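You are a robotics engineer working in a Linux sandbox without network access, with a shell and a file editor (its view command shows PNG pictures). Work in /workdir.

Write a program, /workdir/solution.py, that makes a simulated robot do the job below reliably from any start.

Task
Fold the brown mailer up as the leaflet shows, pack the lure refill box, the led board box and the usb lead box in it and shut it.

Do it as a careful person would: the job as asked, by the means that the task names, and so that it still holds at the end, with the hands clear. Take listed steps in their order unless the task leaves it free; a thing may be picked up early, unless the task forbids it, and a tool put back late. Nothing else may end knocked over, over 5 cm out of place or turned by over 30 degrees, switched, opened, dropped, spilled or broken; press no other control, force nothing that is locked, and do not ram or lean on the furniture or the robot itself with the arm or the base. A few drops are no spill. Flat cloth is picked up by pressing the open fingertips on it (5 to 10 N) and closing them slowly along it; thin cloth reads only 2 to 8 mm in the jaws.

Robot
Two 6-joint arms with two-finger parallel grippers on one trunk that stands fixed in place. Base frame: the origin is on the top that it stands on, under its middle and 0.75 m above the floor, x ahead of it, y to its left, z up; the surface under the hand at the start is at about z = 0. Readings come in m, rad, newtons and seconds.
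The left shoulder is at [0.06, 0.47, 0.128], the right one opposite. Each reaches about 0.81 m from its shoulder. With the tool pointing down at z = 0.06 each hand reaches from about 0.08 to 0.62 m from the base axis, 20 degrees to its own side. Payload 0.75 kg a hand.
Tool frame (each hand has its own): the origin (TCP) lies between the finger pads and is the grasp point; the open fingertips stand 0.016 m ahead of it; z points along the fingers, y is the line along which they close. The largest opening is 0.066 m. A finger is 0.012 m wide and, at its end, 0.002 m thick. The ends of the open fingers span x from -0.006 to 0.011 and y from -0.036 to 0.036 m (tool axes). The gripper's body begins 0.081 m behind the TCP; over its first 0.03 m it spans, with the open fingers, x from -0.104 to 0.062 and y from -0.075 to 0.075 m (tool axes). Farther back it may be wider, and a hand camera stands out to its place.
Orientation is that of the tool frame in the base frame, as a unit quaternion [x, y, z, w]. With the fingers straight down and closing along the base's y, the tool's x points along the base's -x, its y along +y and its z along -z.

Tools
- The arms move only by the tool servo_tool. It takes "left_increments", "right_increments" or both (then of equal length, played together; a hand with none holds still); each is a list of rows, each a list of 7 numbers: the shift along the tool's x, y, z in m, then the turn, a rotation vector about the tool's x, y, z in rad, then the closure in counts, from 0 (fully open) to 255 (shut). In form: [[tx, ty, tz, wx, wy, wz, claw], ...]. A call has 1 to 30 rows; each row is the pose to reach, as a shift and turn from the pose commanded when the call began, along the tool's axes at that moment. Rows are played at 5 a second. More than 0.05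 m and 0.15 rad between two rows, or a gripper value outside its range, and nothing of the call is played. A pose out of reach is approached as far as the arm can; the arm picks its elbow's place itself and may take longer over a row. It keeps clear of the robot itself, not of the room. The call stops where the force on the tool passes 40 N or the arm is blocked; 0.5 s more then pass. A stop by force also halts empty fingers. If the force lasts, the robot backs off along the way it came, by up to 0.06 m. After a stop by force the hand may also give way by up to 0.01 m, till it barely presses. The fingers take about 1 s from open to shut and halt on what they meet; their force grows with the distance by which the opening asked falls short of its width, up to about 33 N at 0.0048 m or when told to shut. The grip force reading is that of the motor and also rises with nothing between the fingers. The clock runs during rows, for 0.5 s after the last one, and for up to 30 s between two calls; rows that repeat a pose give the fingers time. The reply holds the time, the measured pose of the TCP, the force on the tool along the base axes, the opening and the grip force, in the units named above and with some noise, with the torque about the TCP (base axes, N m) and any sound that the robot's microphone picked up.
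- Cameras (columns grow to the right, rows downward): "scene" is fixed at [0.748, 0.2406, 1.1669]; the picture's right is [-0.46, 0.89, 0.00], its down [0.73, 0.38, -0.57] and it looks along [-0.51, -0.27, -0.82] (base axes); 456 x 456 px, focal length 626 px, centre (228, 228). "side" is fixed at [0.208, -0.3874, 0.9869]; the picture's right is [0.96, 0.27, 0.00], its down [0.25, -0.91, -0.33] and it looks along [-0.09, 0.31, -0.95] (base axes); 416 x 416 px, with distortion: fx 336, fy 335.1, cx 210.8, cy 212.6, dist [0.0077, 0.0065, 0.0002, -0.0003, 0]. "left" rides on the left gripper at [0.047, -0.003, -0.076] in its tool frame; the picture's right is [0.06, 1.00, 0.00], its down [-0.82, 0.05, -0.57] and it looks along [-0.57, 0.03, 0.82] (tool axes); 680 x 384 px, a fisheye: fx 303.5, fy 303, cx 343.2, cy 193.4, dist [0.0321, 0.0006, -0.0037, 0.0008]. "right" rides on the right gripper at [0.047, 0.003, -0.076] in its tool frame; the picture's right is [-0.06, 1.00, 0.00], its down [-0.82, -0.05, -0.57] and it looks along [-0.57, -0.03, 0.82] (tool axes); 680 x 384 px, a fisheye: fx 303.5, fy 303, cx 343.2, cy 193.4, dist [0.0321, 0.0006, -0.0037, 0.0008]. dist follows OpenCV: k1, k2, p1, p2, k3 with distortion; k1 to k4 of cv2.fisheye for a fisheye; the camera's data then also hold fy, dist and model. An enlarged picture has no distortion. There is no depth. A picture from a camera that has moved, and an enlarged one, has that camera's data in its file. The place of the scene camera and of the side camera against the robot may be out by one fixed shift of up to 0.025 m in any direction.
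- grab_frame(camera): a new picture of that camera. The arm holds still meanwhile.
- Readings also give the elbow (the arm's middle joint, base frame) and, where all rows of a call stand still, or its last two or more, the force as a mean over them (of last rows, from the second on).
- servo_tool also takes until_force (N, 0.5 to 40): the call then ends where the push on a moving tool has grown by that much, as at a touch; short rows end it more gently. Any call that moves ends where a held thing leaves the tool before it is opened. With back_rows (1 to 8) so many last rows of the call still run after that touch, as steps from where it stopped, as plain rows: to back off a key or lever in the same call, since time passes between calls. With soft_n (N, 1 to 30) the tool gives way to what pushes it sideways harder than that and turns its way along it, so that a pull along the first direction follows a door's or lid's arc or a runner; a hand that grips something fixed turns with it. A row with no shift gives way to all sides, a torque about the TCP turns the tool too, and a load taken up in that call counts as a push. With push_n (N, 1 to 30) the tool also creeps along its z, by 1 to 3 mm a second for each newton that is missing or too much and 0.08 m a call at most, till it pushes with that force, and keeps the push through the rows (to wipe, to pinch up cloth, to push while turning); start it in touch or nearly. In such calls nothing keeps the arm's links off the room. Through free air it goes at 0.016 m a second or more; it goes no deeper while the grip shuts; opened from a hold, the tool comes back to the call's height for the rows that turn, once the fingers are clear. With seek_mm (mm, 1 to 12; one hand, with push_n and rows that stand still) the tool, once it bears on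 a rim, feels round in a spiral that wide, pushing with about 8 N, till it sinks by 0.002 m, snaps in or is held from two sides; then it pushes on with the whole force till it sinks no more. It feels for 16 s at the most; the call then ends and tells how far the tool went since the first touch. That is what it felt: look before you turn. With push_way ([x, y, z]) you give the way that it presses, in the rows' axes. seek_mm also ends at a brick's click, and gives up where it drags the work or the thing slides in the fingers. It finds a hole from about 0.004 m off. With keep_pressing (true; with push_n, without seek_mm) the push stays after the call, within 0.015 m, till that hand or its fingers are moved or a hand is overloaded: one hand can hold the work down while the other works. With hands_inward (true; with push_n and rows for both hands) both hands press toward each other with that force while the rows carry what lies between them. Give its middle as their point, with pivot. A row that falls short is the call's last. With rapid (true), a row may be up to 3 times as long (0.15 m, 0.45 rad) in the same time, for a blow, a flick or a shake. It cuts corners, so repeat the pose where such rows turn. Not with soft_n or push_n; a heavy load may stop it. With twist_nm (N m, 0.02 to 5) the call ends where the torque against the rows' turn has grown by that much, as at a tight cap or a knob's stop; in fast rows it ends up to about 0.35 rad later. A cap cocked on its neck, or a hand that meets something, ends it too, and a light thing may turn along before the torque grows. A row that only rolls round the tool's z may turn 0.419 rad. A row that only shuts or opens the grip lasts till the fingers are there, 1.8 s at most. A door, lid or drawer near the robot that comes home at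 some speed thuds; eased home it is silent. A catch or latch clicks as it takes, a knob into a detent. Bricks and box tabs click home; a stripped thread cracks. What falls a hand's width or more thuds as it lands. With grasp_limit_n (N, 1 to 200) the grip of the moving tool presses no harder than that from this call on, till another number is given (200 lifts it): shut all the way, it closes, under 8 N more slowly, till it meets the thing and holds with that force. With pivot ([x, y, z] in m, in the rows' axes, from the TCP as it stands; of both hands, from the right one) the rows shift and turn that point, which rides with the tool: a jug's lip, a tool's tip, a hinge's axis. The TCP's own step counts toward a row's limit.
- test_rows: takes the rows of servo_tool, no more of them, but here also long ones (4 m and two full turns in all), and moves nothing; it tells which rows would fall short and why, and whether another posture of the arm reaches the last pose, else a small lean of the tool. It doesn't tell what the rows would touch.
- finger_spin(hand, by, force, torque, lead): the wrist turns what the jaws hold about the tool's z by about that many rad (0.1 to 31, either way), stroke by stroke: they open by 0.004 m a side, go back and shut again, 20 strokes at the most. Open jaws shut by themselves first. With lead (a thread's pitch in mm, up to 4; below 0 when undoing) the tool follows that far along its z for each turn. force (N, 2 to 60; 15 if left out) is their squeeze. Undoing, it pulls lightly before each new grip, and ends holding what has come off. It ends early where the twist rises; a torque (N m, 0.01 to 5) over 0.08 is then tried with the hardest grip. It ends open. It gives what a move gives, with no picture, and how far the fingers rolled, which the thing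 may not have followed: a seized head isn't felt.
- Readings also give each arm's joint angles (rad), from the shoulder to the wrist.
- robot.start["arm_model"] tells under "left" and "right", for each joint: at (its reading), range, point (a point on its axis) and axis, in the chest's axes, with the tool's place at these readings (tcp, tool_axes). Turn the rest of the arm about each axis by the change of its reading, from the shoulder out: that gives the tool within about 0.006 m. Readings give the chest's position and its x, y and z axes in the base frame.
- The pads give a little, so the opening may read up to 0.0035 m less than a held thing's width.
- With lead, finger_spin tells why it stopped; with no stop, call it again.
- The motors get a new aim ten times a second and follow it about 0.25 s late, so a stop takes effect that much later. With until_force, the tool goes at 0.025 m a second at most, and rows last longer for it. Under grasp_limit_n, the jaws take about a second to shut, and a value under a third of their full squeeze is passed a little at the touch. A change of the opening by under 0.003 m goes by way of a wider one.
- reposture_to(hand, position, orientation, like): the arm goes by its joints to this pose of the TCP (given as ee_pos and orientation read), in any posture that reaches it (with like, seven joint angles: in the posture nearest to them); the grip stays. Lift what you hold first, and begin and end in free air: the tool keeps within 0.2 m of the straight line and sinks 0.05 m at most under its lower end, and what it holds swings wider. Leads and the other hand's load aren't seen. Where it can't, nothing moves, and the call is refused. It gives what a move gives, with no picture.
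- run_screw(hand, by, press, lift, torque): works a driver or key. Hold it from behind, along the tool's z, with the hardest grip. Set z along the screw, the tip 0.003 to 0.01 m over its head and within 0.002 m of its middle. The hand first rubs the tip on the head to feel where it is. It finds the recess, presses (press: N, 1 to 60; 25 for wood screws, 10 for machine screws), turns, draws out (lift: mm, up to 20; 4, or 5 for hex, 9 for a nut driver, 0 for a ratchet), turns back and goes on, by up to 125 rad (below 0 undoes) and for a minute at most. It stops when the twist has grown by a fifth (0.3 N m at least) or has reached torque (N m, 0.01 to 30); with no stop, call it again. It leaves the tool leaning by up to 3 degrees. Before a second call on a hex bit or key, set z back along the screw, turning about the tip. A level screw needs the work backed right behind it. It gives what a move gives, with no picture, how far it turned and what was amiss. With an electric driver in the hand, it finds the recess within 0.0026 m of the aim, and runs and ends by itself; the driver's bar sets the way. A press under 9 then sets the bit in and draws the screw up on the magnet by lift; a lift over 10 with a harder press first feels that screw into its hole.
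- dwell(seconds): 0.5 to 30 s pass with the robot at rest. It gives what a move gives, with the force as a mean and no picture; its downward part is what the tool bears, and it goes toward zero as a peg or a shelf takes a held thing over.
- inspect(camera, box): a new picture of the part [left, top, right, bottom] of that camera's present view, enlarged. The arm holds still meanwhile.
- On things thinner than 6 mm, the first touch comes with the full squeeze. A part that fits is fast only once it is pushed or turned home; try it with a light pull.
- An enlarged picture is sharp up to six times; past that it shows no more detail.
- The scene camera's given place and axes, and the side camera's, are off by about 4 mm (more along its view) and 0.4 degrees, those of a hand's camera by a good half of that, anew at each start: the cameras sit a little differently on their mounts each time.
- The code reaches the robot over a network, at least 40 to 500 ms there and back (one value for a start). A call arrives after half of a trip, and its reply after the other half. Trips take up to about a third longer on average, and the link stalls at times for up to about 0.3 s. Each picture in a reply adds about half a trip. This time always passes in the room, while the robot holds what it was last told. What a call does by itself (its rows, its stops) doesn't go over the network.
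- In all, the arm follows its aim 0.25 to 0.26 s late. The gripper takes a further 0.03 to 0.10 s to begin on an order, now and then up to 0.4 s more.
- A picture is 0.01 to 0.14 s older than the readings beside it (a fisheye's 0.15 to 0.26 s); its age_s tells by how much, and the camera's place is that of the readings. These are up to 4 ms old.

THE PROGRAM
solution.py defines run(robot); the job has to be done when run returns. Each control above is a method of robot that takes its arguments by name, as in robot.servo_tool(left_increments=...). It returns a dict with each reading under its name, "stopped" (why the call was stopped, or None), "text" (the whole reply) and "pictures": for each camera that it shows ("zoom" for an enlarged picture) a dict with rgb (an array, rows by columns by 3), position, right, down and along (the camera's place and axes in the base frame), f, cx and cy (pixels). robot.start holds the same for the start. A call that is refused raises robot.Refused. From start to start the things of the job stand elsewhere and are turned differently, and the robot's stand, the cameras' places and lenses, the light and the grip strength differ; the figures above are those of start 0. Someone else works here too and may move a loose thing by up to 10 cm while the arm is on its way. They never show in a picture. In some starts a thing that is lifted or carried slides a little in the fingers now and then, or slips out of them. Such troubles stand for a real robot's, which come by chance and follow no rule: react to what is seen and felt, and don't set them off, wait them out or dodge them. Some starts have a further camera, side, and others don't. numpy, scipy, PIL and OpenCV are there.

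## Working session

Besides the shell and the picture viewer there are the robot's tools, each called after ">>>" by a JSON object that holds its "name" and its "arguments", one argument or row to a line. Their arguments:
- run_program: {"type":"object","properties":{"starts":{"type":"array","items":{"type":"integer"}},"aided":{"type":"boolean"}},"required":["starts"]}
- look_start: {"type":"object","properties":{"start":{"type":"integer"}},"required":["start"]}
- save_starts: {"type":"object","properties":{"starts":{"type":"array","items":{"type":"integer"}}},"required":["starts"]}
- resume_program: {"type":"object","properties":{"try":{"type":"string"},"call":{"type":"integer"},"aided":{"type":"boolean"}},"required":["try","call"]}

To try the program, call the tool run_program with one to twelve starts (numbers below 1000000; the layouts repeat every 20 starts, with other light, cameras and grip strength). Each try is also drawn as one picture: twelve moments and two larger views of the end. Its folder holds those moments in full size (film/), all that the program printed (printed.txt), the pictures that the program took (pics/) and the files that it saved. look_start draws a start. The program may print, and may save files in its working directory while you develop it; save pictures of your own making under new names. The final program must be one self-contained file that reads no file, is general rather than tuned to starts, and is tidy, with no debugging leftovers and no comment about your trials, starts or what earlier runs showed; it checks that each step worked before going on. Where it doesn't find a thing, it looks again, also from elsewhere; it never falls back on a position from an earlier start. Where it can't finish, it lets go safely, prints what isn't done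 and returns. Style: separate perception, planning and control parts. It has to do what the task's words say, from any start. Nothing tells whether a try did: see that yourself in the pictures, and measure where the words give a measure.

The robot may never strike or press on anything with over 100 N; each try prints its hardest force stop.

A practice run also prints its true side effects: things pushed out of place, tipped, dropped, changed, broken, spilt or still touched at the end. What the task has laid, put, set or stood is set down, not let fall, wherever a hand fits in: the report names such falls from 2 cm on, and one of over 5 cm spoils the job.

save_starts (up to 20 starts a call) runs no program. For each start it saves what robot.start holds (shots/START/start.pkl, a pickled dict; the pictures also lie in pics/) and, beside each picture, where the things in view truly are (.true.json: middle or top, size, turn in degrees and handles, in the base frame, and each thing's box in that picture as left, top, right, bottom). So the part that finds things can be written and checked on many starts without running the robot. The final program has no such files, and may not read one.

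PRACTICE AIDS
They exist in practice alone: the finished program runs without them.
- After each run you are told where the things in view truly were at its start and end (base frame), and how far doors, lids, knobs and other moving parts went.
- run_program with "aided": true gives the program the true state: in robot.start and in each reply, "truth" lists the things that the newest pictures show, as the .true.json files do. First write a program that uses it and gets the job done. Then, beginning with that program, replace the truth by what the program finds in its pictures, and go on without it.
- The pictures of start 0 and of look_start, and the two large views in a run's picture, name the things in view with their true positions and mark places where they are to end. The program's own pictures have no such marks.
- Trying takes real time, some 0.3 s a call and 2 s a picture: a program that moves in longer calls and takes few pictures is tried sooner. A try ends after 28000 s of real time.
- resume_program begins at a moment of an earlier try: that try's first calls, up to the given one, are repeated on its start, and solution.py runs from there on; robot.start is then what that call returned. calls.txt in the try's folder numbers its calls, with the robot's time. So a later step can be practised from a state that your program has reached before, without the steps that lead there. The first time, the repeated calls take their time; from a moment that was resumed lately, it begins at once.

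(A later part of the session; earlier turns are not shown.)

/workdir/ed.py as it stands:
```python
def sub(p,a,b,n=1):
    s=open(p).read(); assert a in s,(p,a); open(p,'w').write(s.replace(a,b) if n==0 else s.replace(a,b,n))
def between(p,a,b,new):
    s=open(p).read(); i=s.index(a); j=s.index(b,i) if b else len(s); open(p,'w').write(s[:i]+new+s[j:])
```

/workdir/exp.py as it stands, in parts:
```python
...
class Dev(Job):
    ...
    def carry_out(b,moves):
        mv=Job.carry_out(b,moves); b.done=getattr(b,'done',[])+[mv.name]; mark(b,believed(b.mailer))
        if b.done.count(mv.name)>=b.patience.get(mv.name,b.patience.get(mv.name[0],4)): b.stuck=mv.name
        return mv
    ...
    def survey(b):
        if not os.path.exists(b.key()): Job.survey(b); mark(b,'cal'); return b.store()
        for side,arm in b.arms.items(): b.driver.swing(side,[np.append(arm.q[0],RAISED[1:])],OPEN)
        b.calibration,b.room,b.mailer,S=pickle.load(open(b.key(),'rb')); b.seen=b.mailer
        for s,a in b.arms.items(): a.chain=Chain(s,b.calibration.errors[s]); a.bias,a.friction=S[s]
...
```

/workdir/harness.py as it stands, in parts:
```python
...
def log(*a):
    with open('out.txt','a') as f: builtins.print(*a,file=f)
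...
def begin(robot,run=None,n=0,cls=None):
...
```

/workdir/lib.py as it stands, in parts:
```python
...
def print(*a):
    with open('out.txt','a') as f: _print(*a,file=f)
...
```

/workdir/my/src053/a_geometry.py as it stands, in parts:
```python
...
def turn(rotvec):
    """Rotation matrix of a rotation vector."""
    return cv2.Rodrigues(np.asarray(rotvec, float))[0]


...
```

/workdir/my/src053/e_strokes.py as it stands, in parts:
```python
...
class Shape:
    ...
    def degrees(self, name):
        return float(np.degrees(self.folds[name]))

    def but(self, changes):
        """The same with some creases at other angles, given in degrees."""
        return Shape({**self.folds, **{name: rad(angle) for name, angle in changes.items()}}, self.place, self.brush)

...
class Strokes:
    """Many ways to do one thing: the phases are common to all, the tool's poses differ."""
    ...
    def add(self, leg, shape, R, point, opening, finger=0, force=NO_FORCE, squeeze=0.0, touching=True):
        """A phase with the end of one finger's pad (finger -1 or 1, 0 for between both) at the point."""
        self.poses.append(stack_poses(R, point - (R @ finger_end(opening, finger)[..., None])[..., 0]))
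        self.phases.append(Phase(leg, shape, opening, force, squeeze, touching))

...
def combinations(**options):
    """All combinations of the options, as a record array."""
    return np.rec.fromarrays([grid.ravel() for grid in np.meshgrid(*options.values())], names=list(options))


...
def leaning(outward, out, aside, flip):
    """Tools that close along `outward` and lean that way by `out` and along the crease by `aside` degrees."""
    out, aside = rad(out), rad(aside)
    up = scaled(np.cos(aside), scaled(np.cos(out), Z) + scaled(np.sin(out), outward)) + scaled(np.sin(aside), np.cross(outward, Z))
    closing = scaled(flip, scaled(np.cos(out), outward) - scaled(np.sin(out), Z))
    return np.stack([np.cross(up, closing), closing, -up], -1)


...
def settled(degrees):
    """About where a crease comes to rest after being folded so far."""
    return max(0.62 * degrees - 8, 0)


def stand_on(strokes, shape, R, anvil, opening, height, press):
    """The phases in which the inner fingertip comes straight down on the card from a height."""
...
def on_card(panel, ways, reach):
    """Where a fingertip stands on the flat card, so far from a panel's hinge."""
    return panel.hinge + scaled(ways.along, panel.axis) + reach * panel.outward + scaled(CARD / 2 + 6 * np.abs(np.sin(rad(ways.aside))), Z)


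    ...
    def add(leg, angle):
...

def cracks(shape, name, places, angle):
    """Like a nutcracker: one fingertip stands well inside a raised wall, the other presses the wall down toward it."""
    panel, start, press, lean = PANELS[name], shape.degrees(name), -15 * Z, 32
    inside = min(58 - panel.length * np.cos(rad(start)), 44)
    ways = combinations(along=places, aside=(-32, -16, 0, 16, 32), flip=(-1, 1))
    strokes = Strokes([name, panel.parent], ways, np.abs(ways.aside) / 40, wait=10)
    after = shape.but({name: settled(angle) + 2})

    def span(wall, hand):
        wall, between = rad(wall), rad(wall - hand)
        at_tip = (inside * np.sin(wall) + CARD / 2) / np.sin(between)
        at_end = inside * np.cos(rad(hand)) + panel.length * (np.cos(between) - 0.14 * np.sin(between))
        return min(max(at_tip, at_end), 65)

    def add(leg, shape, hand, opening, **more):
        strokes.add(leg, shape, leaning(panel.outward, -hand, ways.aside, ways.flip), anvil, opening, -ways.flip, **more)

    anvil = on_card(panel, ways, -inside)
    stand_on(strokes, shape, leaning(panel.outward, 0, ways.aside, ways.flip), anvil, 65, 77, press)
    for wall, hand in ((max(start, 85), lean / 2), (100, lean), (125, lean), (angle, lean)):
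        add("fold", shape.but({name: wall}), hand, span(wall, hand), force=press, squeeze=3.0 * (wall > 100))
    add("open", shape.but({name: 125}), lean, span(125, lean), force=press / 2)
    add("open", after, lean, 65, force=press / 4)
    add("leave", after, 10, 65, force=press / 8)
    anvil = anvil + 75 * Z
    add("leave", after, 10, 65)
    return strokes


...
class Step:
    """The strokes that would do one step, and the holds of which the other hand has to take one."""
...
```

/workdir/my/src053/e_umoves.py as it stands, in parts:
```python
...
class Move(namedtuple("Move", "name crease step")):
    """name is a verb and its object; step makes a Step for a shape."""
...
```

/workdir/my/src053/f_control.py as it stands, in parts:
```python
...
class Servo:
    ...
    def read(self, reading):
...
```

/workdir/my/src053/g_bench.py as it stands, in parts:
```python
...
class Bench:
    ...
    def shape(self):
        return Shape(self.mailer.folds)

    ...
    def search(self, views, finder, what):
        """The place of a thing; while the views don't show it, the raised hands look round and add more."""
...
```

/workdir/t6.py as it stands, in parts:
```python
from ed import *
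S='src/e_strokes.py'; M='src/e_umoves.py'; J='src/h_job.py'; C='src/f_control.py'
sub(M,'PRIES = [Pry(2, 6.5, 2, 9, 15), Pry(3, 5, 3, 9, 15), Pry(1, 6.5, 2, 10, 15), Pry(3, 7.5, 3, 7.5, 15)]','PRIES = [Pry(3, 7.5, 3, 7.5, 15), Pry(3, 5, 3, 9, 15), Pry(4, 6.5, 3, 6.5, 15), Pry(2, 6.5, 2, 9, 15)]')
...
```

```bash
cd /workdir && for s in 26 33 37; do echo "#### $s"; W=230 ./sm 053 $s | tail -n 14; done
```

```text
#### 26
lift, front 1.28 R:62,-32,-1 =62 t=133 FW=24 @94,-182 52 
lift, front 1.3 R:62,-16,-1 TEXT 68 [r13 r F 40 N [68] fold STOPPED r tip [-62. -76.2 25.6] =71 t=148 FW=30 @94,-181 51 
lift, front 1.29 R:62,-16,-1 TEXT 78 [parted =87 t=170 FW=50 @95,-181 51 
lift, front 1.26 R:62,-16,-1 TEXT 91 [r4 r F 44 N [91] set STOPPED r tip [-62. -85.9 2.6] =99 t=187 FW=49 @97,-183 52 
lift, front 1.25 R:30,0,-1 =108 t=206 FW=67 @100,-182 52 
overfold, front 0.08 R:-45,0,-1 =117 t=235 FW=82 @100,-181 52 
 slide R:-40,0,-1 [ 97.3 -181. 51.7] -> [257.3 -81. 161.7] 14 
lift, back 1.22 R:150,52,45,0,0 L:60,-24,-1 =143 t=299 BW=39 FW=82 @246,-72 161 
 slide R:40,0,1 [241.8 -73.9 160.7] -> [ 221.8 -213.9 -59.3] 15 
overfold, back 1.75 L:120,68,270,0.5,0 R:x=158,y=0,0,40,0 =172 t=376 BW=93 FW=69 LBE=-28 RBE=-28 @227,-220 -60 
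 slide R:-40,0,1 [ 224.3 -220.3 -59.8] -> [ 264.3 -120.3 150.2] 16 
fold, back ear, -1 1.34 R:150,58,270,0.3,0 L:x=45,y=-20,270,16,0 =194 t=428 BW=78 FW=66 LBE=92 RBE=-28 @266,-120 151 
 slide R:-40,30,1 [ 261.8 -120. 150.6] -> [ 241.8 -140. -49.4] 18 
fold, back ear, 1 1.41 R:15,51,180,0.3,20 L:x=-125,y=-20,90,0,180 =221 t=487 BW=72 FW=67 LBE=92 RBE=90 @245,-141 -49 Held up: the arms cannot get at the mailer to fold the left front ear. Held up: the arms cannot get at the mailer
#### 33
lift, front 1.77 R:-62,0,1 TEXT 84 [r5 r F 40 N [84] set STOPPED r tip [ 60.2 -95. 3.2] =87 t=158 @63,-170 20 
lift, front 1.4 R:-62,0,1 TEXT 92 [r5 r F 46 N [92] set STOPPED r tip [ 59.9 -99.5 2.7] =95 t=166 @63,-170 20 
lift, front 1.51 R:-62,0,-1 =106 t=192 @57,-158 20 
 slide R:x=-40,y=20,0,0,0 [ 50.8 -158. 20. ] -> [ 270.8 -258. 20. ] 13 
lift, front 0.12 R:-62,0,-1 TEXT 124 [r3 r F 46 N [124] raise STOPPED r tip [ 64.9 -84.9 2.4] =127 t=225 @215,-215 32 
lift, front 0.23 R:-30,0,-1 =138 t=250 @204,-199 32 
lift, front 0.45 R:-62,0,-1 =148 t=274 FW=10 @196,-188 32 
lift, front 0.0 R:-62,0,-1 =157 t=286 FW=25 @196,-187 32 
lift, front 0.0 R:-62,0,-1 TEXT 163 [parted =167 t=301 FW=46 @197,-185 32 
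overfold, front 0.0 R:-45,0,-1 =177 t=329 FW=73 @195,-179 32 
 slide R:-40,0,-1 [ 187.8 -179.9 31.4] -> [ 227.8 -79.9 -168.6] 17 
lift, back 0.8 R:135,46,90,0,0 L:60,0,-1 =209 t=395 BW=42 FW=73 @230,-73 -171 
 slide R:40,0,1 [ 220.9 -74.5 -171.8] -> [ 260.9 -194.5 -61.8] 14 
overfold, back 1.47 L:120,68,180,0.25,0 R:x=158,y=0,0,40,0 TEXT 241 [heard: thud] Held up: the mailer cannot be made out. Held up: the mailer cannot be made out. Held up: the mailer cannot be made out. Held up: the mailer cannot b
#### 37
lift, front 0.0 L:-30,0,-1 TEXT 102 [parted =106 t=206 FW=67 @189,177 -91 
overfold, front 0.0 L:-45,0,-1 TEXT 112 [r15 l F 40 N [112] fold STOPPED l tip [ 48.6 -36.4 9.5] =120 t=227 FW=74 @209,173 -89 
 slide L:40,0,-1 [206. 173.8 -89.6] -> [ 206. 213.8 -169.6] 11 
 slide L:40,0,1 [ 204.1 215.8 -169.7] -> [204.1 215.8 170.3] 3 
lift, back 1.53 R:135,52,180,0,0 L:30,24,1 =159 t=308 BW=39 FW=74 @209,220 170 
 slide L:-40,0,1 [207.6 220.5 170.1] -> [ 247.6 300.5 -109.9] 9 
overfold, back 1.96 L:150,38,45,0,0 R:x=158,y=0,330,40,180 TEXT 177 [r14 l F 42 N [177] fold STOPPED l tip [-56.5 10.7 40.7] =182 t=352 BW=83 FW=74 @219,306 -100 
 slide L:-40,0,-1 [219.3 305.3 -99.9] -> [ 359.3 205.3 -109.9] 8 
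fold, back ear, -1 1.23 L:165,44,180,0.3,20 R:x=150,y=-20,0,16,180 =206 t=407 BW=51 FW=73 LBE=82 LLW=22 @361,199 -111 
 slide L:40,0,-1 [ 359.5 198.5 -111.3] -> [259.5 138.5 -81.3] 8 
fold, back ear, 1 1.45 R:15,51,135,0.3,0 L:x=-45,y=0,270,32,0 =228 t=456 BW=54 FW=72 LBE=81 LLW=22 RBE=94 @259,141 -81 
 slide L:40,0,-1 [257.1 141. -81. ] -> [ 217.1 61. -161. ] 9 
fold, front ear, -1 0.18 L:60,0,1 R:x=45,y=0,180,0,180 =250 t=506 BW=54 FW=67 LBE=81 LFE=92 LLW=22 RBE=94 @220,62 -161 
 slide L:-40,0,-1 [ 218.3 61.5 -160.8] -> [138.3 161.5 -10.8] 16 Held up: the arms cannot get at the mailer to fold the right front ear. Held up: the arms cannot get at the mailer to fold the right front ear. Held up: the arms can
```

```bash
cd /workdir && for s in 29 30 32 34; do echo "#### $s"; W=200 ./sm 053 $s | grep -v "^ slide" | sed -n '/overfold, back/,$p' | sed 's/ @[-0-9, ]*$//; s/[LR][OI]W=[0-9]* //g; s/[LR][BF]E=90 //g'; done; for s in 21 26 29 30 32 33 34 35 37; do grep -A12 "^ plan ('lift', 'front')" runs/053_start$s/out.txt | grep "^==" | sed -E 's/^[^|]*\| *([^|]*)\|.*/[\1]/' | paste -sd' '; done
```

```text
#### 29
overfold, back 1.49 L:120,68,270,0.25,0 R:x=158,y=0,0,40,0 TEXT 118 [r13 l F 48 N [118] fold STOPPED l tip [-56.3 9. 47.1] =123 t=299 BW=82 FW=82
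overfold, back 1.99 L:120,68,270,0.25,0 R:x=158,y=0,0,40,0 =139 t=339 BW=90 FW=82 LBE=-20 RBE=-20
fold, back ear, -1 1.22 R:165,51,90,0.3,0 L:x=150,y=0,240,16,0 =162 t=401 BW=74 FW=79 LBE=91 RBE=-20
fold, back ear, 1 0.97 L:30,58,90,0.45,20 R:x=-125,y=-20,90,0,180 =189 t=471 BW=72 FW=78 LBE=91 RBE=89 RLW=36
fold, front ear, -1 1.8 R:90,0,-1 L:x=150,y=-20,90,0,180 TEXT 198 [r7 l F 40 N [198] fold STOPPED r tip [-83. -40.4 24.9] =210 t=511 BW=73 FW=81 LBE=91 LFE=66 RBE=89 RLW=35
fold, front ear, -1 1.76 R:90,0,-1 L:x=150,y=0,150,0,0 TEXT 218 [parted =225 t=542 BW=73 FW=83 LBE=91 LFE=80 RBE=89 RLW=36
fold, front ear, 1 0.55 R:60,0,-1 L:x=-125,y=-20,180,0,0 =254 t=607 BW=76 FW=78 LBE=91 LFE=80 RBE=89 RFE=96 RLW=35
right, back 0.7 L:30,38,90,0,0 R:x=45,y=-20,270,16,270 =267 t=635 BW=91 FW=78 LBE=91 LFE=79 RBE=89 RFE=95 RLW=35
roll, inner, -1 0.29 R:-12,0,-1 L:-60,0,-1 TEXT 297 [heard: click, click] =304 t=715 BW=86 FW=85 LWT=81 RBE=89 RFE=95 RLW=35
roll, inner, 1 0.48 L:0,10,1 R:60,12,1 TEXT 327 [heard: click, click] =336 t=780 BW=84 FW=89 LWT=81 RLW=78 RWT=81
pack, lure refill box 0.0 R:20,1 =359 t=838 BW=84 FW=89 LWT=81 RLW=78 RWT=81
pack, led board box 0.0 R:20,1 =373 t=865 BW=84 FW=89 LWT=81 RLW=78 RWT=81
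#### 30
overfold, back 1.94 L:120,68,270,0.5,0 R:x=158,y=0,0,40,0 =178 t=416 BW=90 FW=82 LBE=-19 RBE=-19
fold, back ear, -1 1.87 R:180,51,270,0.3,20 L:x=125,y=20,270,32,0 =209 t=496 BW=74 FW=78 LBE=91 RBE=-19
fold, front ear, -1 1.66 R:75,0,-1 L:x=125,y=20,270,32,0 =227 t=535 BW=79 FW=74 LBE=91 LFE=92 RBE=-19
fold, back ear, 1 1.63 L:45,58,90,0.6,20 R:x=-150,y=-20,270,0,0 =249 t=590 BW=56 FW=74 LBE=91 LFE=92 RBE=88 RLW=65
fold, front ear, 1 0.54 R:75,0,-1 L:x=-45,y=0,0,0,180 NT =264 t=628 BW=68 FW=72 LBE=91 LFE=92 RBE=88 RFE=95 RLW=65
fold, front ear, 1 0.81 R:75,0,-1 L:x=-45,y=0,0,0,180 =277 t=656 BW=68 FW=70 LBE=91 LFE=92 RBE=88 RFE=100 RLW=65
right, back 0.18 L:45,56,270,0,0 R:x=-45,y=-20,300,16,0 NT =292 t=692 BW=89 FW=70 LBE=91 LFE=92 RBE=88 RFE=100 RLW=65
roll, inner, -1 1.05 R:-12,0,-1 L:-45,-12,-1 TEXT 319 [heard: click, click] =324 t=766 BW=87 FW=85 LWT=80 RBE=88 RFE=99 RLW=65
roll, inner, 1 1.19 L:-12,-10,1 R:30,12,-1 =382 t=895 BW=86 FW=88 LWT=80 RBE=88 RFE=99 RLW=65 ROW=43
roll, inner, 1 0.67 L:-12,-10,1 R:30,12,-1 =427 t=983 BW=86 FW=89 LWT=80 RBE=88 RFE=96 RLW=65 ROW=45
roll, inner, 1 1.59 L:0,20,1 R:60,12,1 TEXT 455 [heard: click, click] Held up: the mailer cannot be made out. Held up: the mailer cannot be made out. Held up: the mailer cannot be made out. Held up: t
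#### 32
overfold, back 1.79 R:45,58,90,0,0 L:x=-158,y=0,180,40,180 =159 t=325 BW=89 FW=80 LBE=-17 RBE=-17
fold, back ear, -1 1.17 R:165,51,180,0.3,0 L:x=125,y=-20,270,16,0 =184 t=382 BW=86 FW=77 LBE=14 RBE=-17
fold, back ear, -1 0.93 R:165,58,270,0.3,0 L:x=45,y=0,270,16,0 =197 t=410 BW=75 FW=79 LBE=89 RBE=-17
fold, back ear, 1 0.97 L:30,58,90,0.45,20 R:x=-125,y=-20,270,0,0 =222 t=471 BW=70 FW=80 LBE=88 RBE=85 RLW=51
fold, front ear, -1 1.75 R:90,0,-1 L:x=150,y=0,330,0,0 =241 t=510 BW=71 FW=71 LBE=88 LFE=93 RBE=85 RLW=51
fold, front ear, 1 0.18 R:60,0,-1 L:x=-45,y=0,0,0,180 =262 t=556 BW=72 FW=69 LBE=88 LFE=93 RBE=85 RFE=94 RLW=51
fold, front ear, 1 0.11 R:60,0,-1 L:x=-45,y=0,180,0,0 =275 t=581 BW=72 FW=67 LBE=88 LFE=93 RBE=85 RFE=99 RLW=51
right, back 0.63 L:165,38,180,0,0 R:x=120,y=-20,300,16,135 =288 t=608 BW=89 FW=67 LBE=88 LFE=93 RBE=85 RFE=99 RLW=51
roll, inner, -1 0.51 R:-12,0,-1 L:-45,-12,-1 TEXT 325 [heard: click, click] =330 t=690 BW=86 FW=83 LWT=80 RBE=84 RFE=98 RLW=51
roll, inner, 1 1.66 L:-12,30,1 R:60,12,1 TEXT 341 [r8 l F 40 N [341] fold STOPPED l tip [85.3 7.9 59.2] =356 t=742 BW=85 FW=91 LWT=80 RBE=85 RFE=99 RLW=53 ROW=49
seat, top, 1 0.0 L:x=88,y=-8,0,0,180 =378 t=794 BW=83 FW=91 LWT=80 RBE=85 RFE=95 RLW=42 ROW=48
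seat, top, 1 0.26 R:x=88,y=-16,180,24,0 =399 t=850 BW=83 FW=91 LWT=80 RBE=85 RFE=99 RLW=42 ROW=48
pack, lure refill box 0.04 R:20,1 =425 t=908 BW=83 FW=91 LWT=80 RBE=85 RFE=99 RLW=42 ROW=48
pack, led board box 0.14 R:20,1 NT =440 t=941 BW=83 FW=91 LWT=80 RBE=85 RFE=99 RLW=42 ROW=48
pack, usb lead box 0.14 R:20,1 NT =456 t=978 BW=83 FW=91 LWT=80 RBE=85 RFE=99 RLW=42 ROW=48
fold, wing, 1 1.46 L:15,0,1 R:60,-12,-1 =476 t=1024 BW=85 FW=90 LWT=80 RBE=85 RFE=99 RLW=97 ROW=48
fold, wing, -1 0.21 R:15,0,-1 L:-60,12,1 =507 t=1102 BW=91 FW=91 LLW=15 LWT=82 L=7 RBE=87 RFE=99 RLW=96 ROW=47
fold, wing, -1 0.0 R:15,0,1 L:-46,0,1 =527 t=1158 BW=91 FW=90 LLW=99 LWT=82 L=6 RBE=87 RFE=99 RLW=96 ROW=47
fold, tuck 0.7 L:0,15,-1 R:x=-89,y=18,180,36,315 =546 t=1201 BW=91 FW=90 LLW=99 LWT=82 L=7 RBE=87 RFE=99 RLW=96 TF=44
close, lid 0.67 L:0,-15,1 R:x=0,56,0,-1 =566 t=1265 BW=91 FW=83 LLW=98 LWT=82 L=91 RBE=87 RFE=96 RLW=96 TF=88 @288,63 129 =571 t=1287 BW=91 FW=83 LIW=9
#### 34
overfold, back 1.55 L:135,58,270,0,0 R:x=158,y=0,0,40,180 =189 t=346 BW=90 FW=80 LBE=-19 RBE=-20 RLW=7
fold, back ear, -1 2.28 L:150,58,270,0.3,0 R:x=150,y=0,330,32,0 =210 t=395 BW=76 FW=78 LBE=86 RBE=-20 RLW=7
fold, back ear, 1 1.04 L:15,51,270,0.3,20 R:x=-125,y=-20,270,0,0 =233 t=450 BW=60 FW=77 LBE=86 RBE=86 RLW=60
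fold, front ear, -1 1.34 R:75,0,-1 L:x=125,y=0,330,0,180 =246 t=476 BW=69 FW=79 LBE=86 LFE=92 RBE=86 RLW=59
fold, front ear, 1 0.91 R:60,0,-1 L:x=-150,y=-20,330,16,0 TEXT 264 [r6 l F 44 N [264] set+grip STOPPED l tip [-150.4 -20.9 2.7] =269 t=513 BW=74 FW=73 LBE=86 LFE=92 RBE=86 RLW=59
fold, front ear, 1 1.05 R:60,0,-1 L:x=-125,y=-20,0,0,0 =284 t=539 BW=74 FW=74 LBE=86 LFE=92 RBE=86 RFE=94 RLW=59
right, back 1.3 L:30,38,90,0,0 R:x=45,y=-20,270,16,270 NT =304 t=575 BW=86 FW=74 LBE=86 LFE=92 RBE=86 RFE=94 RLW=59
roll, inner, -1 2.4 R:0,-10,-1 L:-60,0,-1 TEXT 333 [heard: click, click] =338 t=637 BW=85 FW=84 LWT=80 RBE=86 RFE=94 RLW=59
roll, inner, 1 0.63 L:12,10,1 R:60,12,1 TEXT 364 [heard: click, click] =373 t=706 BW=84 FW=89 LWT=80 RLW=78 RWT=80
[] []
[FW=15 ] [FW=24 ] [FW=30 ] [FW=50 ] [FW=49 ] [FW=67 ] [FW=82 ]
[FW=16 ] [FW=33 ] [FW=66 ]
[] [] [] [FW=20 ] [FW=34 ] [FW=67 ]
[] [] [FW=5 ] [FW=5 ] [FW=18 ] [FW=33 ] [FW=67 ] [FW=79 ]
[] [] [] [] [] [] [] [] [FW=10 ] [FW=25 ] [FW=46 ]
[] [] [] [] [FW=3 ] [FW=19 ] [FW=33 ] [FW=50 ]
[] [] [] [] [] [] [] [] []
[] [] [FW=19 ] [FW=34 ] [FW=67 ]
```

View /workdir/runs/053_start33/film.png

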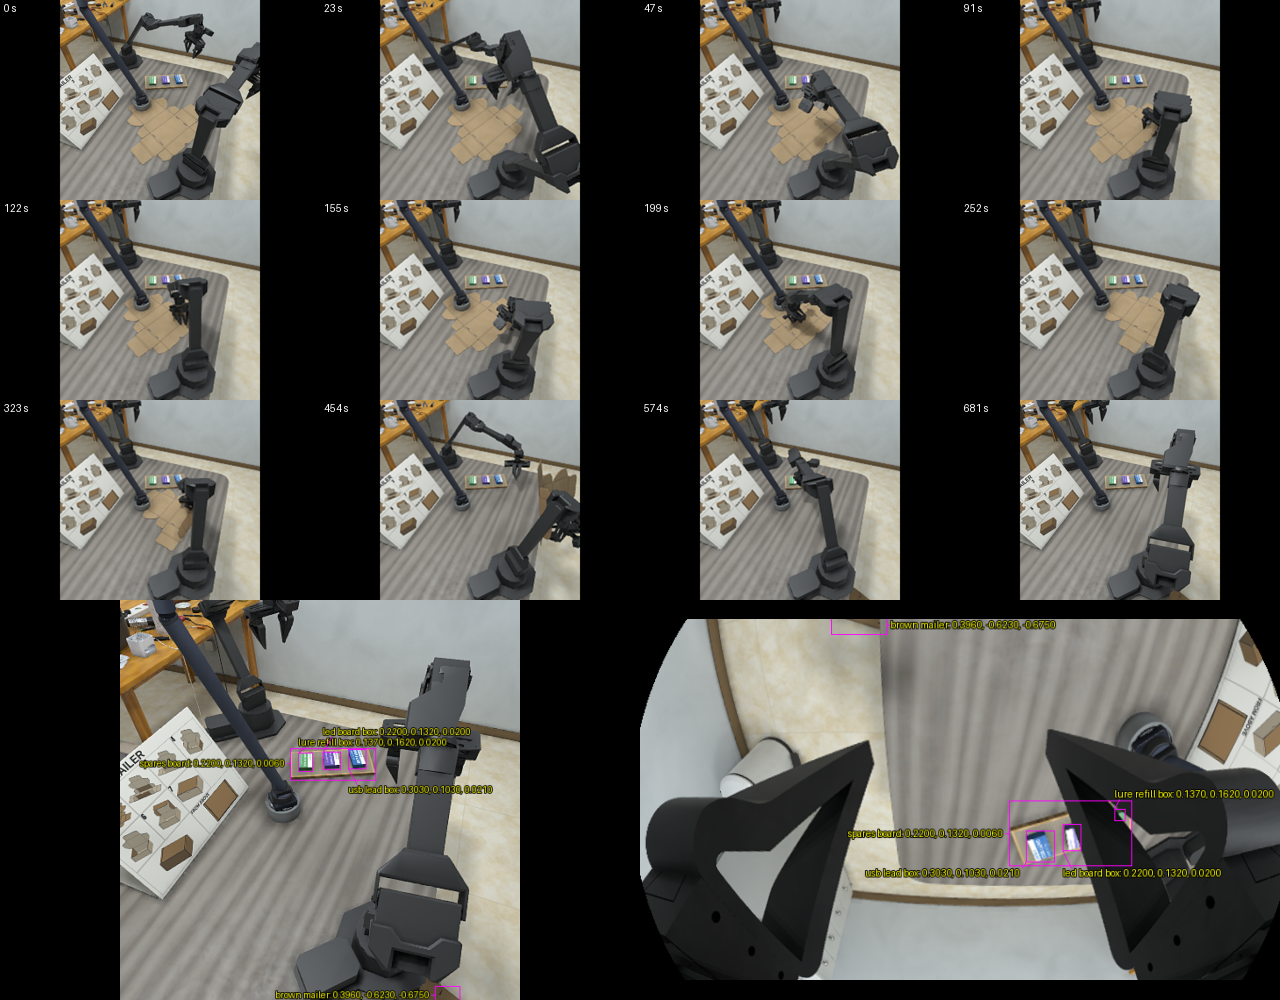

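```bash
cd /workdir && W=170 ./lg 053 33 | sed -n "/plan ('overfold', 'back')/,\$p" | head -9; sed -n '226,243p' runs/053_start33/calls.txt | cut -c1-100; echo; W=190 ./lg 053 34 | sed -n "/call 373/,\$p" | head -9; echo;  W=190 ./lg 053 29 | sed -n "/call 373/,\$p" | head -9; echo; W=190 ./lg 053 30 | sed -n "/TEXT 455/,\$p" | head -9;  echo; W=190 ./lg 053 32 | sed -n "/TEXT 341/,\$p" | head -14
```

```text
 plan ('overfold', 'back') 1.47 L:azi=120,lea=68,rol=180,fol=0.25,ris=0 R:x=158,y=0,azi=0,lea=40,rol=0 4s
  [225] NO sh0.61 mv [ 2.4  4.5 -1.2]
  [229] glance sh0.82 mv [1.2 2.5 0.1] BAD RIW=5/1
[231] set+grip r tip [165.4   2.3  -2.2] err [ 5.8 -0.4 -6.5] F [ 2.  5. 15.] op 59.1
[234] fold l tip [-65.5 -12.3  16.6] err [-10.9 -21.5 -17.3] F [-1.  2.  3.] op 0.2
  [240] NO sh0.03 mv [9.3 0.5 1.2] BAD FW=68/52 BW=92/36 FW~90 BW~90 TF~90 LFE~90
   HEARD 241 {'heard': 'thud'}
   TEXT 241 ['heard: thud']
  [260] seen sh0.12 mv [-140.    95.9   42.5] FW~90 BW~90 TF~90 LFE~90
226 423.5 s grab_frame
227 423.6 s grab_frame
228 423.8 s inspect
229 423.9 s inspect
230 427.8 s servo_tool
231 429.3 s servo_tool
232 431.1 s servo_tool
233 435.3 s servo_tool
234 439.4 s servo_tool
235 449.0 s dwell
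236 453.9 s servo_tool
237 455.9 s servo_tool
238 456.0 s grab_frame
239 456.1 s grab_frame
240 456.2 s inspect
241 459.9 s servo_tool
242 462.9 s servo_tool
243 463.0 s inspect

== FW=90 BW=90 TF=-24 LFE=90 LBE=90 LOW=90 LWT=80 LIW=99 RFE=90 RBE=90 RLW=59 ROW=90 RWT=80 RIW=100 call 373 t=706 cpu=93 @13:57:44 | BW=84? FW=89? LBE=90? LFE=90? LIW=99? LOW=90? LWT=80? RB
  locate lure refill box [ 393.2 -312.3  114.1] 12.0 calls 2 true [394.0, -308.0, 20.0, 24, 'age', 0]
 slide L:alo=-40,asi=0,fli=-1 [353.3  53.   90.7] -> [253.3  33.   50.7] 6
  [377] NO sh0.63 mv [-3.1 -1.5  2. ] BAD BW=90/84 RLW=59/78
  [380] glance sh0.64 mv [-0.1  1.  -0.1] BAD BW=90/84 RLW=60/78 L~90 LLW~90 RLW~90
[382] set+grip l tip [ 41.1 -55.   43.5] err [-1.3  0.2  0.9] F [1. 2. 4.] op 2.0
  [386] NO sh0.57 mv [0.8 4.3 0.1] BAD BW=90/84 RLW=59/77 FW~0 L~90 TF~90 RLW~90 l[1,-1,3]
  [405] seen sh0.65 mv [-1.7  0.7  0.2] BAD BW=90/84 TF=-24/0 RLW=66/77 FW~0 L~90 LLW~90 RLW~90
Held up: the mailer cannot be made out.

== led board box call 373 t=865 cpu=83 @14:01:40 | BW=84 FW=89 LBE=90? LFE=90 LIW=98 LOW=90 LWT=81 RBE=90 RFE=90 RIW=99 RLW=78 ROW=90 RWT=81 | [292, -26, 2] 84 t0
  locate usb lead box [ 222.1 -232.2  107.6] 12.0 calls 2 true [223.0, -228.0, 21.0, 17, 'age', 0]
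 slide L:alo=-40,asi=0,fli=-1 [291.6 -31.2  83.9] -> [271.6 -11.2  53.9] 4
  [378] glance sh0.75 mv [-0.4 -0.6  0.2] BAD BW=90/84 RLW=24/78
[380] set+grip l tip [ 42.1 -55.9  41.3] err [ 0.5  0.6 -2.2] F [ 7.  5. -0.] op 2.2
  [384] NO sh0.61 mv [-3.9  3.   0.6] BAD BW=90/84 RLW=-6/77 FW~0 L~90 TF~90
  [403] seen sh0.66 mv [-4.   2.6  0.3] BAD BW=90/84 TF=-26/-0 RLW=29/77 FW~0 L~90 TF~90 LLW~90
Held up: the mailer cannot be made out.
  [421] seen sh0.63 mv [-4.5  3.3  0.3] BAD BW=90/84 TF=-25/-0 RLW=27/77 L~90 LLW~90 RLW~90

   TEXT 455 ['heard: click, click']
[455] latch l tip [86.1 -3.9 18.4] err [-2.8 -2.3  3.9] F [-11.  -3.   7.] op 8.0
  [460] NO sh0.65 mv [-2.9  1.4  0.3] BAD BW=90/84 TF=95/-0 L~90 LLW~90 RLW~90 RIW~0
  [479] seen sh0.65 mv [-1.2  3.1  0.3] BAD RFE=96/90 ROW=44/90 RWT=0/80 RIW=0/99 RIW~0
Held up: the mailer cannot be made out.
  [497] seen sh0.68 mv [-3.6  2.6  0.5] BAD RFE=96/90 ROW=44/90 RWT=0/80 RIW=0/99
Held up: the mailer cannot be made out.
  [515] seen sh0.63 mv [-1.4  2.6  0.4] BAD RFE=96/90 RLW=29/66 ROW=44/90 RWT=0/80 RIW=0/99
Held up: the mailer cannot be made out.

   TEXT 341 ['stopped in row 8 (left hand): the force on the tool passed its limit at 40 N (the readings are from after the stop); the commanded pose is now the measured one']
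[341] fold STOPPED l tip [85.3  7.9 59.2] err [0. 0. 0.] F [ 3. -2.  4.] op 41.2
  [346] NO sh0.22 mv [  0.6 -12.4  -2.2] BAD RLW=48/53 ROW=13/49 FW~90 BW~90 L~90 LLW~90
   anchor 347 left [-3.09  1.8  -9.64]
   anchor 349 right [ -2.58  -0.76 -13.21]
  [356] seen sh0.78 mv [-81.3  -8.2  -3. ] BAD RFE=90/99 ROW=91/49 RWT=98/1 RIW=91/1 RIW~7
== FW=91 BW=85 LFE=90 LBE=90 LOW=90 LWT=80 LIW=100 RFE=90 RBE=84 RLW=52 ROW=91 RWT=98 RIW=91 call 356 t=742 cpu=73 @13:58:09 | BW=85 FW=91 LBE=90 LFE=90? LIW=99 LOW=90 LWT=80 RBE=85 RFE=99 R
 plan ('seat', ('top', 1)) 0.0 L:x=88,y=-8,azi=0,lea=0,rol=180 2s
  [359] NO sh0.58 mv [-2.6  2.4 -0.2] BAD RFE=90/99 ROW=90/49 RWT=97/1 RIW=90/1 ROW~90
  [362] glance sh0.74 mv [-0.5 -1.  -0.2] BAD RFE=90/99 ROW=92/49 RWT=96/1 RIW=90/1 ROW~90 s[-2,-2,4]
[364] set+grip l tip [81.  -2.  72.2] err [-3.3  3.8  8.1] F [-5. -1. 20.] op 44.1
[365] fold l tip [82.6 -2.5 70.8] err [-1.7  3.2  6.7] F [-6. -2. 28.] op 44.0
  [368] NO sh0.69 mv [-0.5  0.7  1.3] BAD RFE=90/95 RLW=51/42 ROW=91/48 RWT=97/1 RIW=90/1 RWT~8
  [378] seen sh0.76 mv [ 1.9 -0.4  1.4] BAD ROW=93/48 RWT=90/1 RIW=85/1 ROW~90 RWT~90
```

```bash
cd /workdir && cat > my/fl.py <<'E'
import re,glob,sys
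for d in sorted(sum((glob.glob(f'runs/{r}_*') for r in sys.argv[1:]),[])):
    try: t=open(d+'/out.txt').read()
    except: continue
    prev=0
    for k,blk in enumerate(t.split(" plan ('lift', 'front')")[1:]):
        m=re.search(r'^==[^|]*\|([^|]*)\| \[(-?\d+), (-?\d+)',blk,re.M)
        if not m: continue
        b=blk[:m.start()]; fw=re.search(r'\bFW=(\d+)',m[1]); fw=int(fw[1]) if fw else 0
        if prev<6:
            o=[d[5:].replace('_start','/'),re.sub(r'[a-z]{3}=','',b.split()[1])]
            for leg in('set','grip','raise','fold'):
                g=re.search(r'\] '+leg+r'( STOPPED)? \w tip \[(.*?)\] err \[(.*?)\] F \[(.*?)\] op ([\d.]+)',b)
                if g:
                    tip,e,F=([float(x) for x in g[i].split()] for i in (2,3,4))
                    o.append(leg[0]+'STOP' if g[1] else f'z{tip[2]:.0f} e{e[1]:+.0f}{e[2]:+.0f} F{F[1]:.0f},{F[2]:.0f} {g[5]} |')
            mv=re.findall(r'(?:glance|seen) sh\S+ mv \[(.*?)\]',b)[-1].split()
            print(*o,'mv',round(float(mv[1])),'OK' if fw>8 else '',fw)
        prev=fw
E
python3 my/fl.py 051 052 053; sed -n 1,62p src/b_mailer.py | grep -v '^$'
```

```text
051/3 L:62,0,-1 z1 e-0-1 F-5,34 58.5 | z1 e+10-2 F-7,14 57.1 | fSTOP mv 27  4
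051/3 L:62,0,-1 sSTOP mv 11  6
051/8 R:62,0,1 z0 e-6-2 F-8,26 60.0 | z0 e+14-3 F-11,23 58.6 | z18 e+28-11 F6,22 41.6 | mv 34  0
051/8 R:30,0,1 z0 e-6-2 F-9,25 59.9 | z0 e+19-3 F-15,25 58.7 | z18 e+27-11 F7,22 41.6 | mv 25  5
051/8 R:30,0,1 z1 e-7-1 F-8,22 59.7 | z1 e+12-2 F-7,16 57.3 | z26 e+16-4 F3,26 57.3 | mv 24 OK 21
052/0 R:-62,-16,-1 z-0 e-3-3 F-4,33 59.5 | z1 e+2-4 F-13,25 58.7 | z24 e+13-7 F0,27 58.0 | mv 23 OK 15
052/11 L:-30,0,-1 z2 e-5-0 F-6,32 59.8 | z2 e+13-2 F-10,23 59.8 | z26 e+20-3 F4,31 58.7 | mv 27 OK 15
052/2 R:-30,0,1 z2 e-4-0 F-10,28 60.2 | z1 e+13-2 F-10,21 59.9 | z18 e+19-12 F7,23 41.2 | mv 27 OK 10
052/5 R:-30,0,-1 z1 e-4-1 F-5,28 59.7 | z1 e+6-2 F-8,20 59.7 | z19 e+15-11 F8,26 41.7 | mv 25  0
052/5 R:62,0,-1 z1 e-2-1 F-3,37 59.2 | rSTOP mv 11  0
052/5 R:62,-16,-1 sSTOP mv 2  0
052/5 R:62,0,-1 z1 e-2-1 F-5,31 59.2 | z2 e-1-1 F-10,22 58.8 | z20 e+4-10 F3,13 41.8 | mv 8  0
052/5 R:30,0,-1 z1 e-2-1 F-4,31 59.3 | z1 e+12-2 F-8,18 57.8 | z19 e+16-10 F8,26 41.0 | mv 24  0
052/5 R:62,-16,-1 z1 e-4-1 F-5,34 57.6 | z1 e-1-2 F-11,24 56.9 | z27 e+8-4 F-3,35 55.2 | mv 15 OK 14
053/21 R:-62,0,-1 z1 e-3-2 F-1,23 59.5 | z1 e+5-3 F-11,21 58.4 | z18 e+14-12 F3,19 42.3 | mv 24  0
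053/21 R:-62,0,-1 z1 e-5-1 F-2,24 60.1 | z0 e+12-3 F-13,22 59.5 | fSTOP mv 36  0
053/26 R:-62,0,-1 z1 e-9-1 F-5,26 60.5 | z1 e+2-2 F-9,22 60.7 | z18 e+10-12 F3,23 40.1 | mv 11 OK 15
053/29 L:62,16,-1 z3 e-1-0 F-5,26 60.2 | z3 e+4-1 F-9,26 60.2 | fSTOP mv 26 OK 16
053/30 R:62,-32,-1 sSTOP mv 9  0
053/30 R:62,-32,-1 sSTOP mv 10  0
053/30 R:62,-16,-1 z1 e-3-2 F-5,28 59.3 | z1 e+1-2 F-4,6 57.7 | z21 e+5-10 F-2,1 43.6 | mv 13  0
053/30 R:-62,0,-1 z1 e-6-1 F-7,28 60.0 | z1 e+5-2 F-12,20 60.0 | z25 e+10-4 F1,33 59.6 | mv 19 OK 20
053/32 L:30,0,-1 z1 e-4-0 F-4,31 61.0 | rSTOP mv 12  0
053/32 L:30,0,-1 sSTOP mv 0  0
053/32 L:30,0,-1 z2 e-1-0 F-8,12 61.4 | z23 e+4-3 F-4,1 46.6 | mv -1  5
053/32 L:30,0,-1 sSTOP mv 0  5
053/32 L:30,0,-1 z1 e-4-0 F-1,20 60.3 | z1 e+7-1 F-9,15 60.1 | z26 e+13-3 F3,20 57.2 | mv 21 OK 18
053/33 R:-62,-16,-1 z0 e-1-2 F-3,29 59.2 | z1 e+2-3 F-11,20 58.6 | z19 e+7-11 F0,12 42.6 | mv 16  0
053/33 R:-62,-16,-1 z0 e-2-4 F-2,33 59.0 | z1 e+7-4 F-9,20 57.1 | z19 e+12-13 F4,19 42.6 | mv 23  0
053/33 R:-62,-16,-1 z0 e-5-3 F-5,31 60.0 | z1 e-1-4 F-11,21 58.6 | z19 e+8-13 F0,16 41.2 | mv 16  0
053/33 R:-62,0,1 sSTOP mv 1  0
053/33 R:-62,0,1 sSTOP mv 0  0
053/33 R:-62,0,-1 z0 e-5-0 F-6,15 59.2 | z1 e-2-1 F-10,14 59.0 | z20 e+3-9 F-4,4 42.6 | mv 11  0
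053/33 R:-62,0,-1 z2 e-9+2 F-9,33 56.9 | rSTOP mv 7  0
053/33 R:-30,0,-1 z1 e-4-2 F-3,24 60.2 | z1 e+6-3 F-8,17 59.8 | z20 e+7-11 F1,12 42.3 | mv 17  0
053/33 R:-62,0,-1 z1 e-7-2 F-5,21 60.2 | z2 e-2-2 F-9,25 60.2 | z20 e+11-11 F2,18 46.6 | mv 12 OK 10
053/34 L:30,-16,-1 sSTOP mv -1  0
053/34 L:30,-16,-1 sSTOP mv 0  0
053/34 L:30,-16,-1 sSTOP mv 2  0
053/34 L:30,0,-1 sSTOP mv 0  0
053/34 L:30,0,-1 z1 e-2-1 F-5,15 60.6 | z1 e+5-2 F-8,13 59.4 | z20 e+7-10 F-1,6 43.0 | mv 13  3
053/34 L:30,0,-1 z0 e-4-1 F-7,30 60.1 | z1 e+1-1 F-9,21 60.4 | z25 e+10-4 F-4,32 59.9 | mv 16 OK 19
053/35 R:-62,-16,-1 sSTOP mv 0  0
053/35 R:-62,-16,-1 sSTOP mv -1  0
053/35 R:-62,-16,-1 z0 e-2-2 F-3,18 55.5 | z1 e+1-3 F-6,9 53.8 | z21 e+5-10 F-5,1 43.7 | mv 17  0
053/35 R:-62,-16,-1 z0 e-1-4 F-0,34 58.7 | z0 e+6-5 F-10,19 57.6 | fSTOP mv 33  0
053/35 R:-30,0,-1 sSTOP mv 0  0
053/35 R:-62,0,1 sSTOP mv 0  0
053/35 R:-62,-16,-1 z1 e-0-2 F-2,15 58.7 | z2 e+3-2 F-5,8 56.7 | z22 e+4-9 F-5,1 43.8 | mv 16  0
053/35 R:-62,0,1 sSTOP mv 1  0
053/35 R:-62,-16,-1 z1 e-2-1 F-3,25 55.6 | z1 e+2-2 F-8,14 54.2 | z21 e+7-10 F-3,6 42.4 | mv 17  0
053/37 L:62,0,-1 z1 e-1+1 F-3,33 59.6 | z2 e+8+0 F-5,11 58.8 | z18 e+11-10 F4,28 41.0 | mv 20  0
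053/37 L:62,-16,-1 z1 e-1-2 F-2,30 58.7 | z1 e+14-3 F-4,11 57.7 | z19 e+13-12 F5,15 42.2 | mv 26  0
053/37 L:30,0,-1 z1 e-2-2 F-1,26 57.8 | z2 e+2-2 F-5,17 57.5 | z26 e+7-4 F-3,30 57.0 | mv 18 OK 19
# ======================================================================================
# The mailer: a tree of stiff panels joined by creases
# ======================================================================================
# Mailer frame: origin under the middle of the floor, x to the right, y toward the lid.
CARD = 3.0
FRONT_Y, BACK_Y, LID_Y, TUCK_Y, TUCK_END = -56.5, 56.5, 119.5, 229.1, 285.4
OUTER_X, TOP_X, INNER_X, INNER_END = 93.3, 156.5, 163.2, 223.7
EAR_X, EAR_END, WING_X, WING_END = 90.0, 142.0, 82.0, 135.8
WALL = 63.0
SIDES = (-1, 1)
class Panel(Polygon):
    """A convex piece of card, given where it lies in the flat blank."""
    def __init__(self, parent, hinge, outward, outline):
        super().__init__(outline)
        self.parent = parent
        self.hinge = vec(*hinge, CARD / 2)
        self.outward = vec(*outward, 0)
        self.axis = np.cross(self.outward, Z)
        self.length = np.max((self.outline - hinge) @ outward)
def make_panels():
    def both_x(half):
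        return half + [(-x, y) for x, y in half[::-1]]
    def both_y(half):
        return half + [(x, -y) for x, y in half[::-1]]
    panels = {
        "floor": Panel(None, (0, 0), (0, 1), both_x([(OUTER_X, FRONT_Y), (OUTER_X, BACK_Y)])),
        "front": Panel("floor", (0, FRONT_Y), (0, -1), both_x([(EAR_X, FRONT_Y), (EAR_X, FRONT_Y - WALL)])),
        "back": Panel("floor", (0, BACK_Y), (0, 1), both_x([(EAR_X, BACK_Y), (EAR_X, LID_Y)])),
        "lid": Panel("back", (0, LID_Y), (0, 1), both_x([(WING_X, LID_Y), (WING_X, TUCK_Y)])),
        "tuck": Panel("lid", (0, TUCK_Y), (0, 1), both_x(
            [(77.2, TUCK_Y), (77.2, 263.5), (75.5, 272), (70.7, 279), (63.5, 283.7), (55, TUCK_END)])),
    }
    ear = [(EAR_X, 60.3), (138, 60.3), (EAR_END, 64), (EAR_END, 101.5), (117.5, 115.5), (EAR_X, 117.3)]
    wing = [(WING_X, 122), (90, 123), (98, 126.5), (109, 134), (118, 143), (127, 154), (WING_END, 168),
            (WING_END, 203), (WING_X, 221.5)]
    for s in SIDES:
        def add(name, parent, x, outline):
            panels[name, s] = Panel(parent, (s * x, 0), (s, 0), [(s * u, v) for u, v in outline])
        add("front ear", "front", EAR_X, [(x, -y) for x, y in ear])
        add("back ear", "back", EAR_X, ear)
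        add("wing", "lid", WING_X, wing)
        add("outer", "floor", OUTER_X, both_y([(OUTER_X, 57.5), (TOP_X, 57.5)]))
        add("top", ("outer", s), TOP_X, both_y([(TOP_X, 53.7), (INNER_X, 53.7)]))
        add("inner", ("top", s), INNER_X, both_y([(INNER_X, 53.7), (INNER_END, 50.7)]))
    return panels
PANELS = make_panels()
NAMES = list(PANELS)
CREASES = NAMES[1:]
```

```bash
cd /workdir && python3 - <<'E'
from ed import *
p='src/e_strokes.py'
sub(p,'''def cracks(shape''','''def pries(shape, tilt, press, grip, inside, lean=52):
    """Raise the flat front wall by an ear, which is gripped across: the inner fingertip drops into the slit behind it."""
    panel, press, slit, width = PANELS["front"], -press * Z, 3.8, 56.4
    ways = combinations(along=(-103, 103), aside=(-32, -16, 0, 16, 32), flip=(-1, 1))
    touches = ["front", "floor", *((part, s) for part in ("front ear", "outer") for s in SIDES)]
    strokes = Strokes(touches, ways, np.abs(ways.aside) / 40, grip=grip, stride=3)
    R, inner = leaning(-Y, tilt, ways.aside, ways.flip), -ways.flip
    stand_on(strokes, shape, R, on_card(panel, ways, slit - inside), OPEN, 16, press)
    for leg, angle in [("grip", 0)] * 4 + [("fold", angle) for angle in np.linspace(0, lean, 6)]:
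        turned, rolled = shape.but({"front": angle}), turn(panel.axis * rad(angle)) @ R
        point = on_card(panel, ways, slit * np.cos(rad(angle))) + (slit * np.sin(rad(angle)) - 1) * Z
        strokes.add(leg, turned, rolled, point, width, inner, press, 14)
    after = shape.but({"front": settled(lean)})
    strokes.add("open", turned, rolled, point, OPEN, inner, press / 3)
    strokes.add("leave", after, rolled, point + 3 * Z, OPEN, inner)
    strokes.add("leave", after, rolled, point + 10 * Z - 25 * rolled[..., 2], OPEN, inner)
    return strokes


def cracks(shape''')
E
cat > solution.py <<'E'
import sys; sys.path.insert(0,'/workdir')
from exp import *
@guarded
def run(robot):
    b=begin(robot,cls=Dev); b.survey(); b.snaps=set(); b.loud={'set','grip','fold'}
    P=[(2,10,(20,25),5),(0.5,10,(12,20),6),(2,14,(20,30),7),(1,7,(12,16),5)]
    k=0
    while b.shape.degrees('front')<8 and k<4:
        log('P',P[k]); b.setbacks=0
        b.carry_out([Move(('lift','front'),'front',lambda sh:Step(pries(sh,*P[k])))]); k+=1
E
```

```text
(no output)
```

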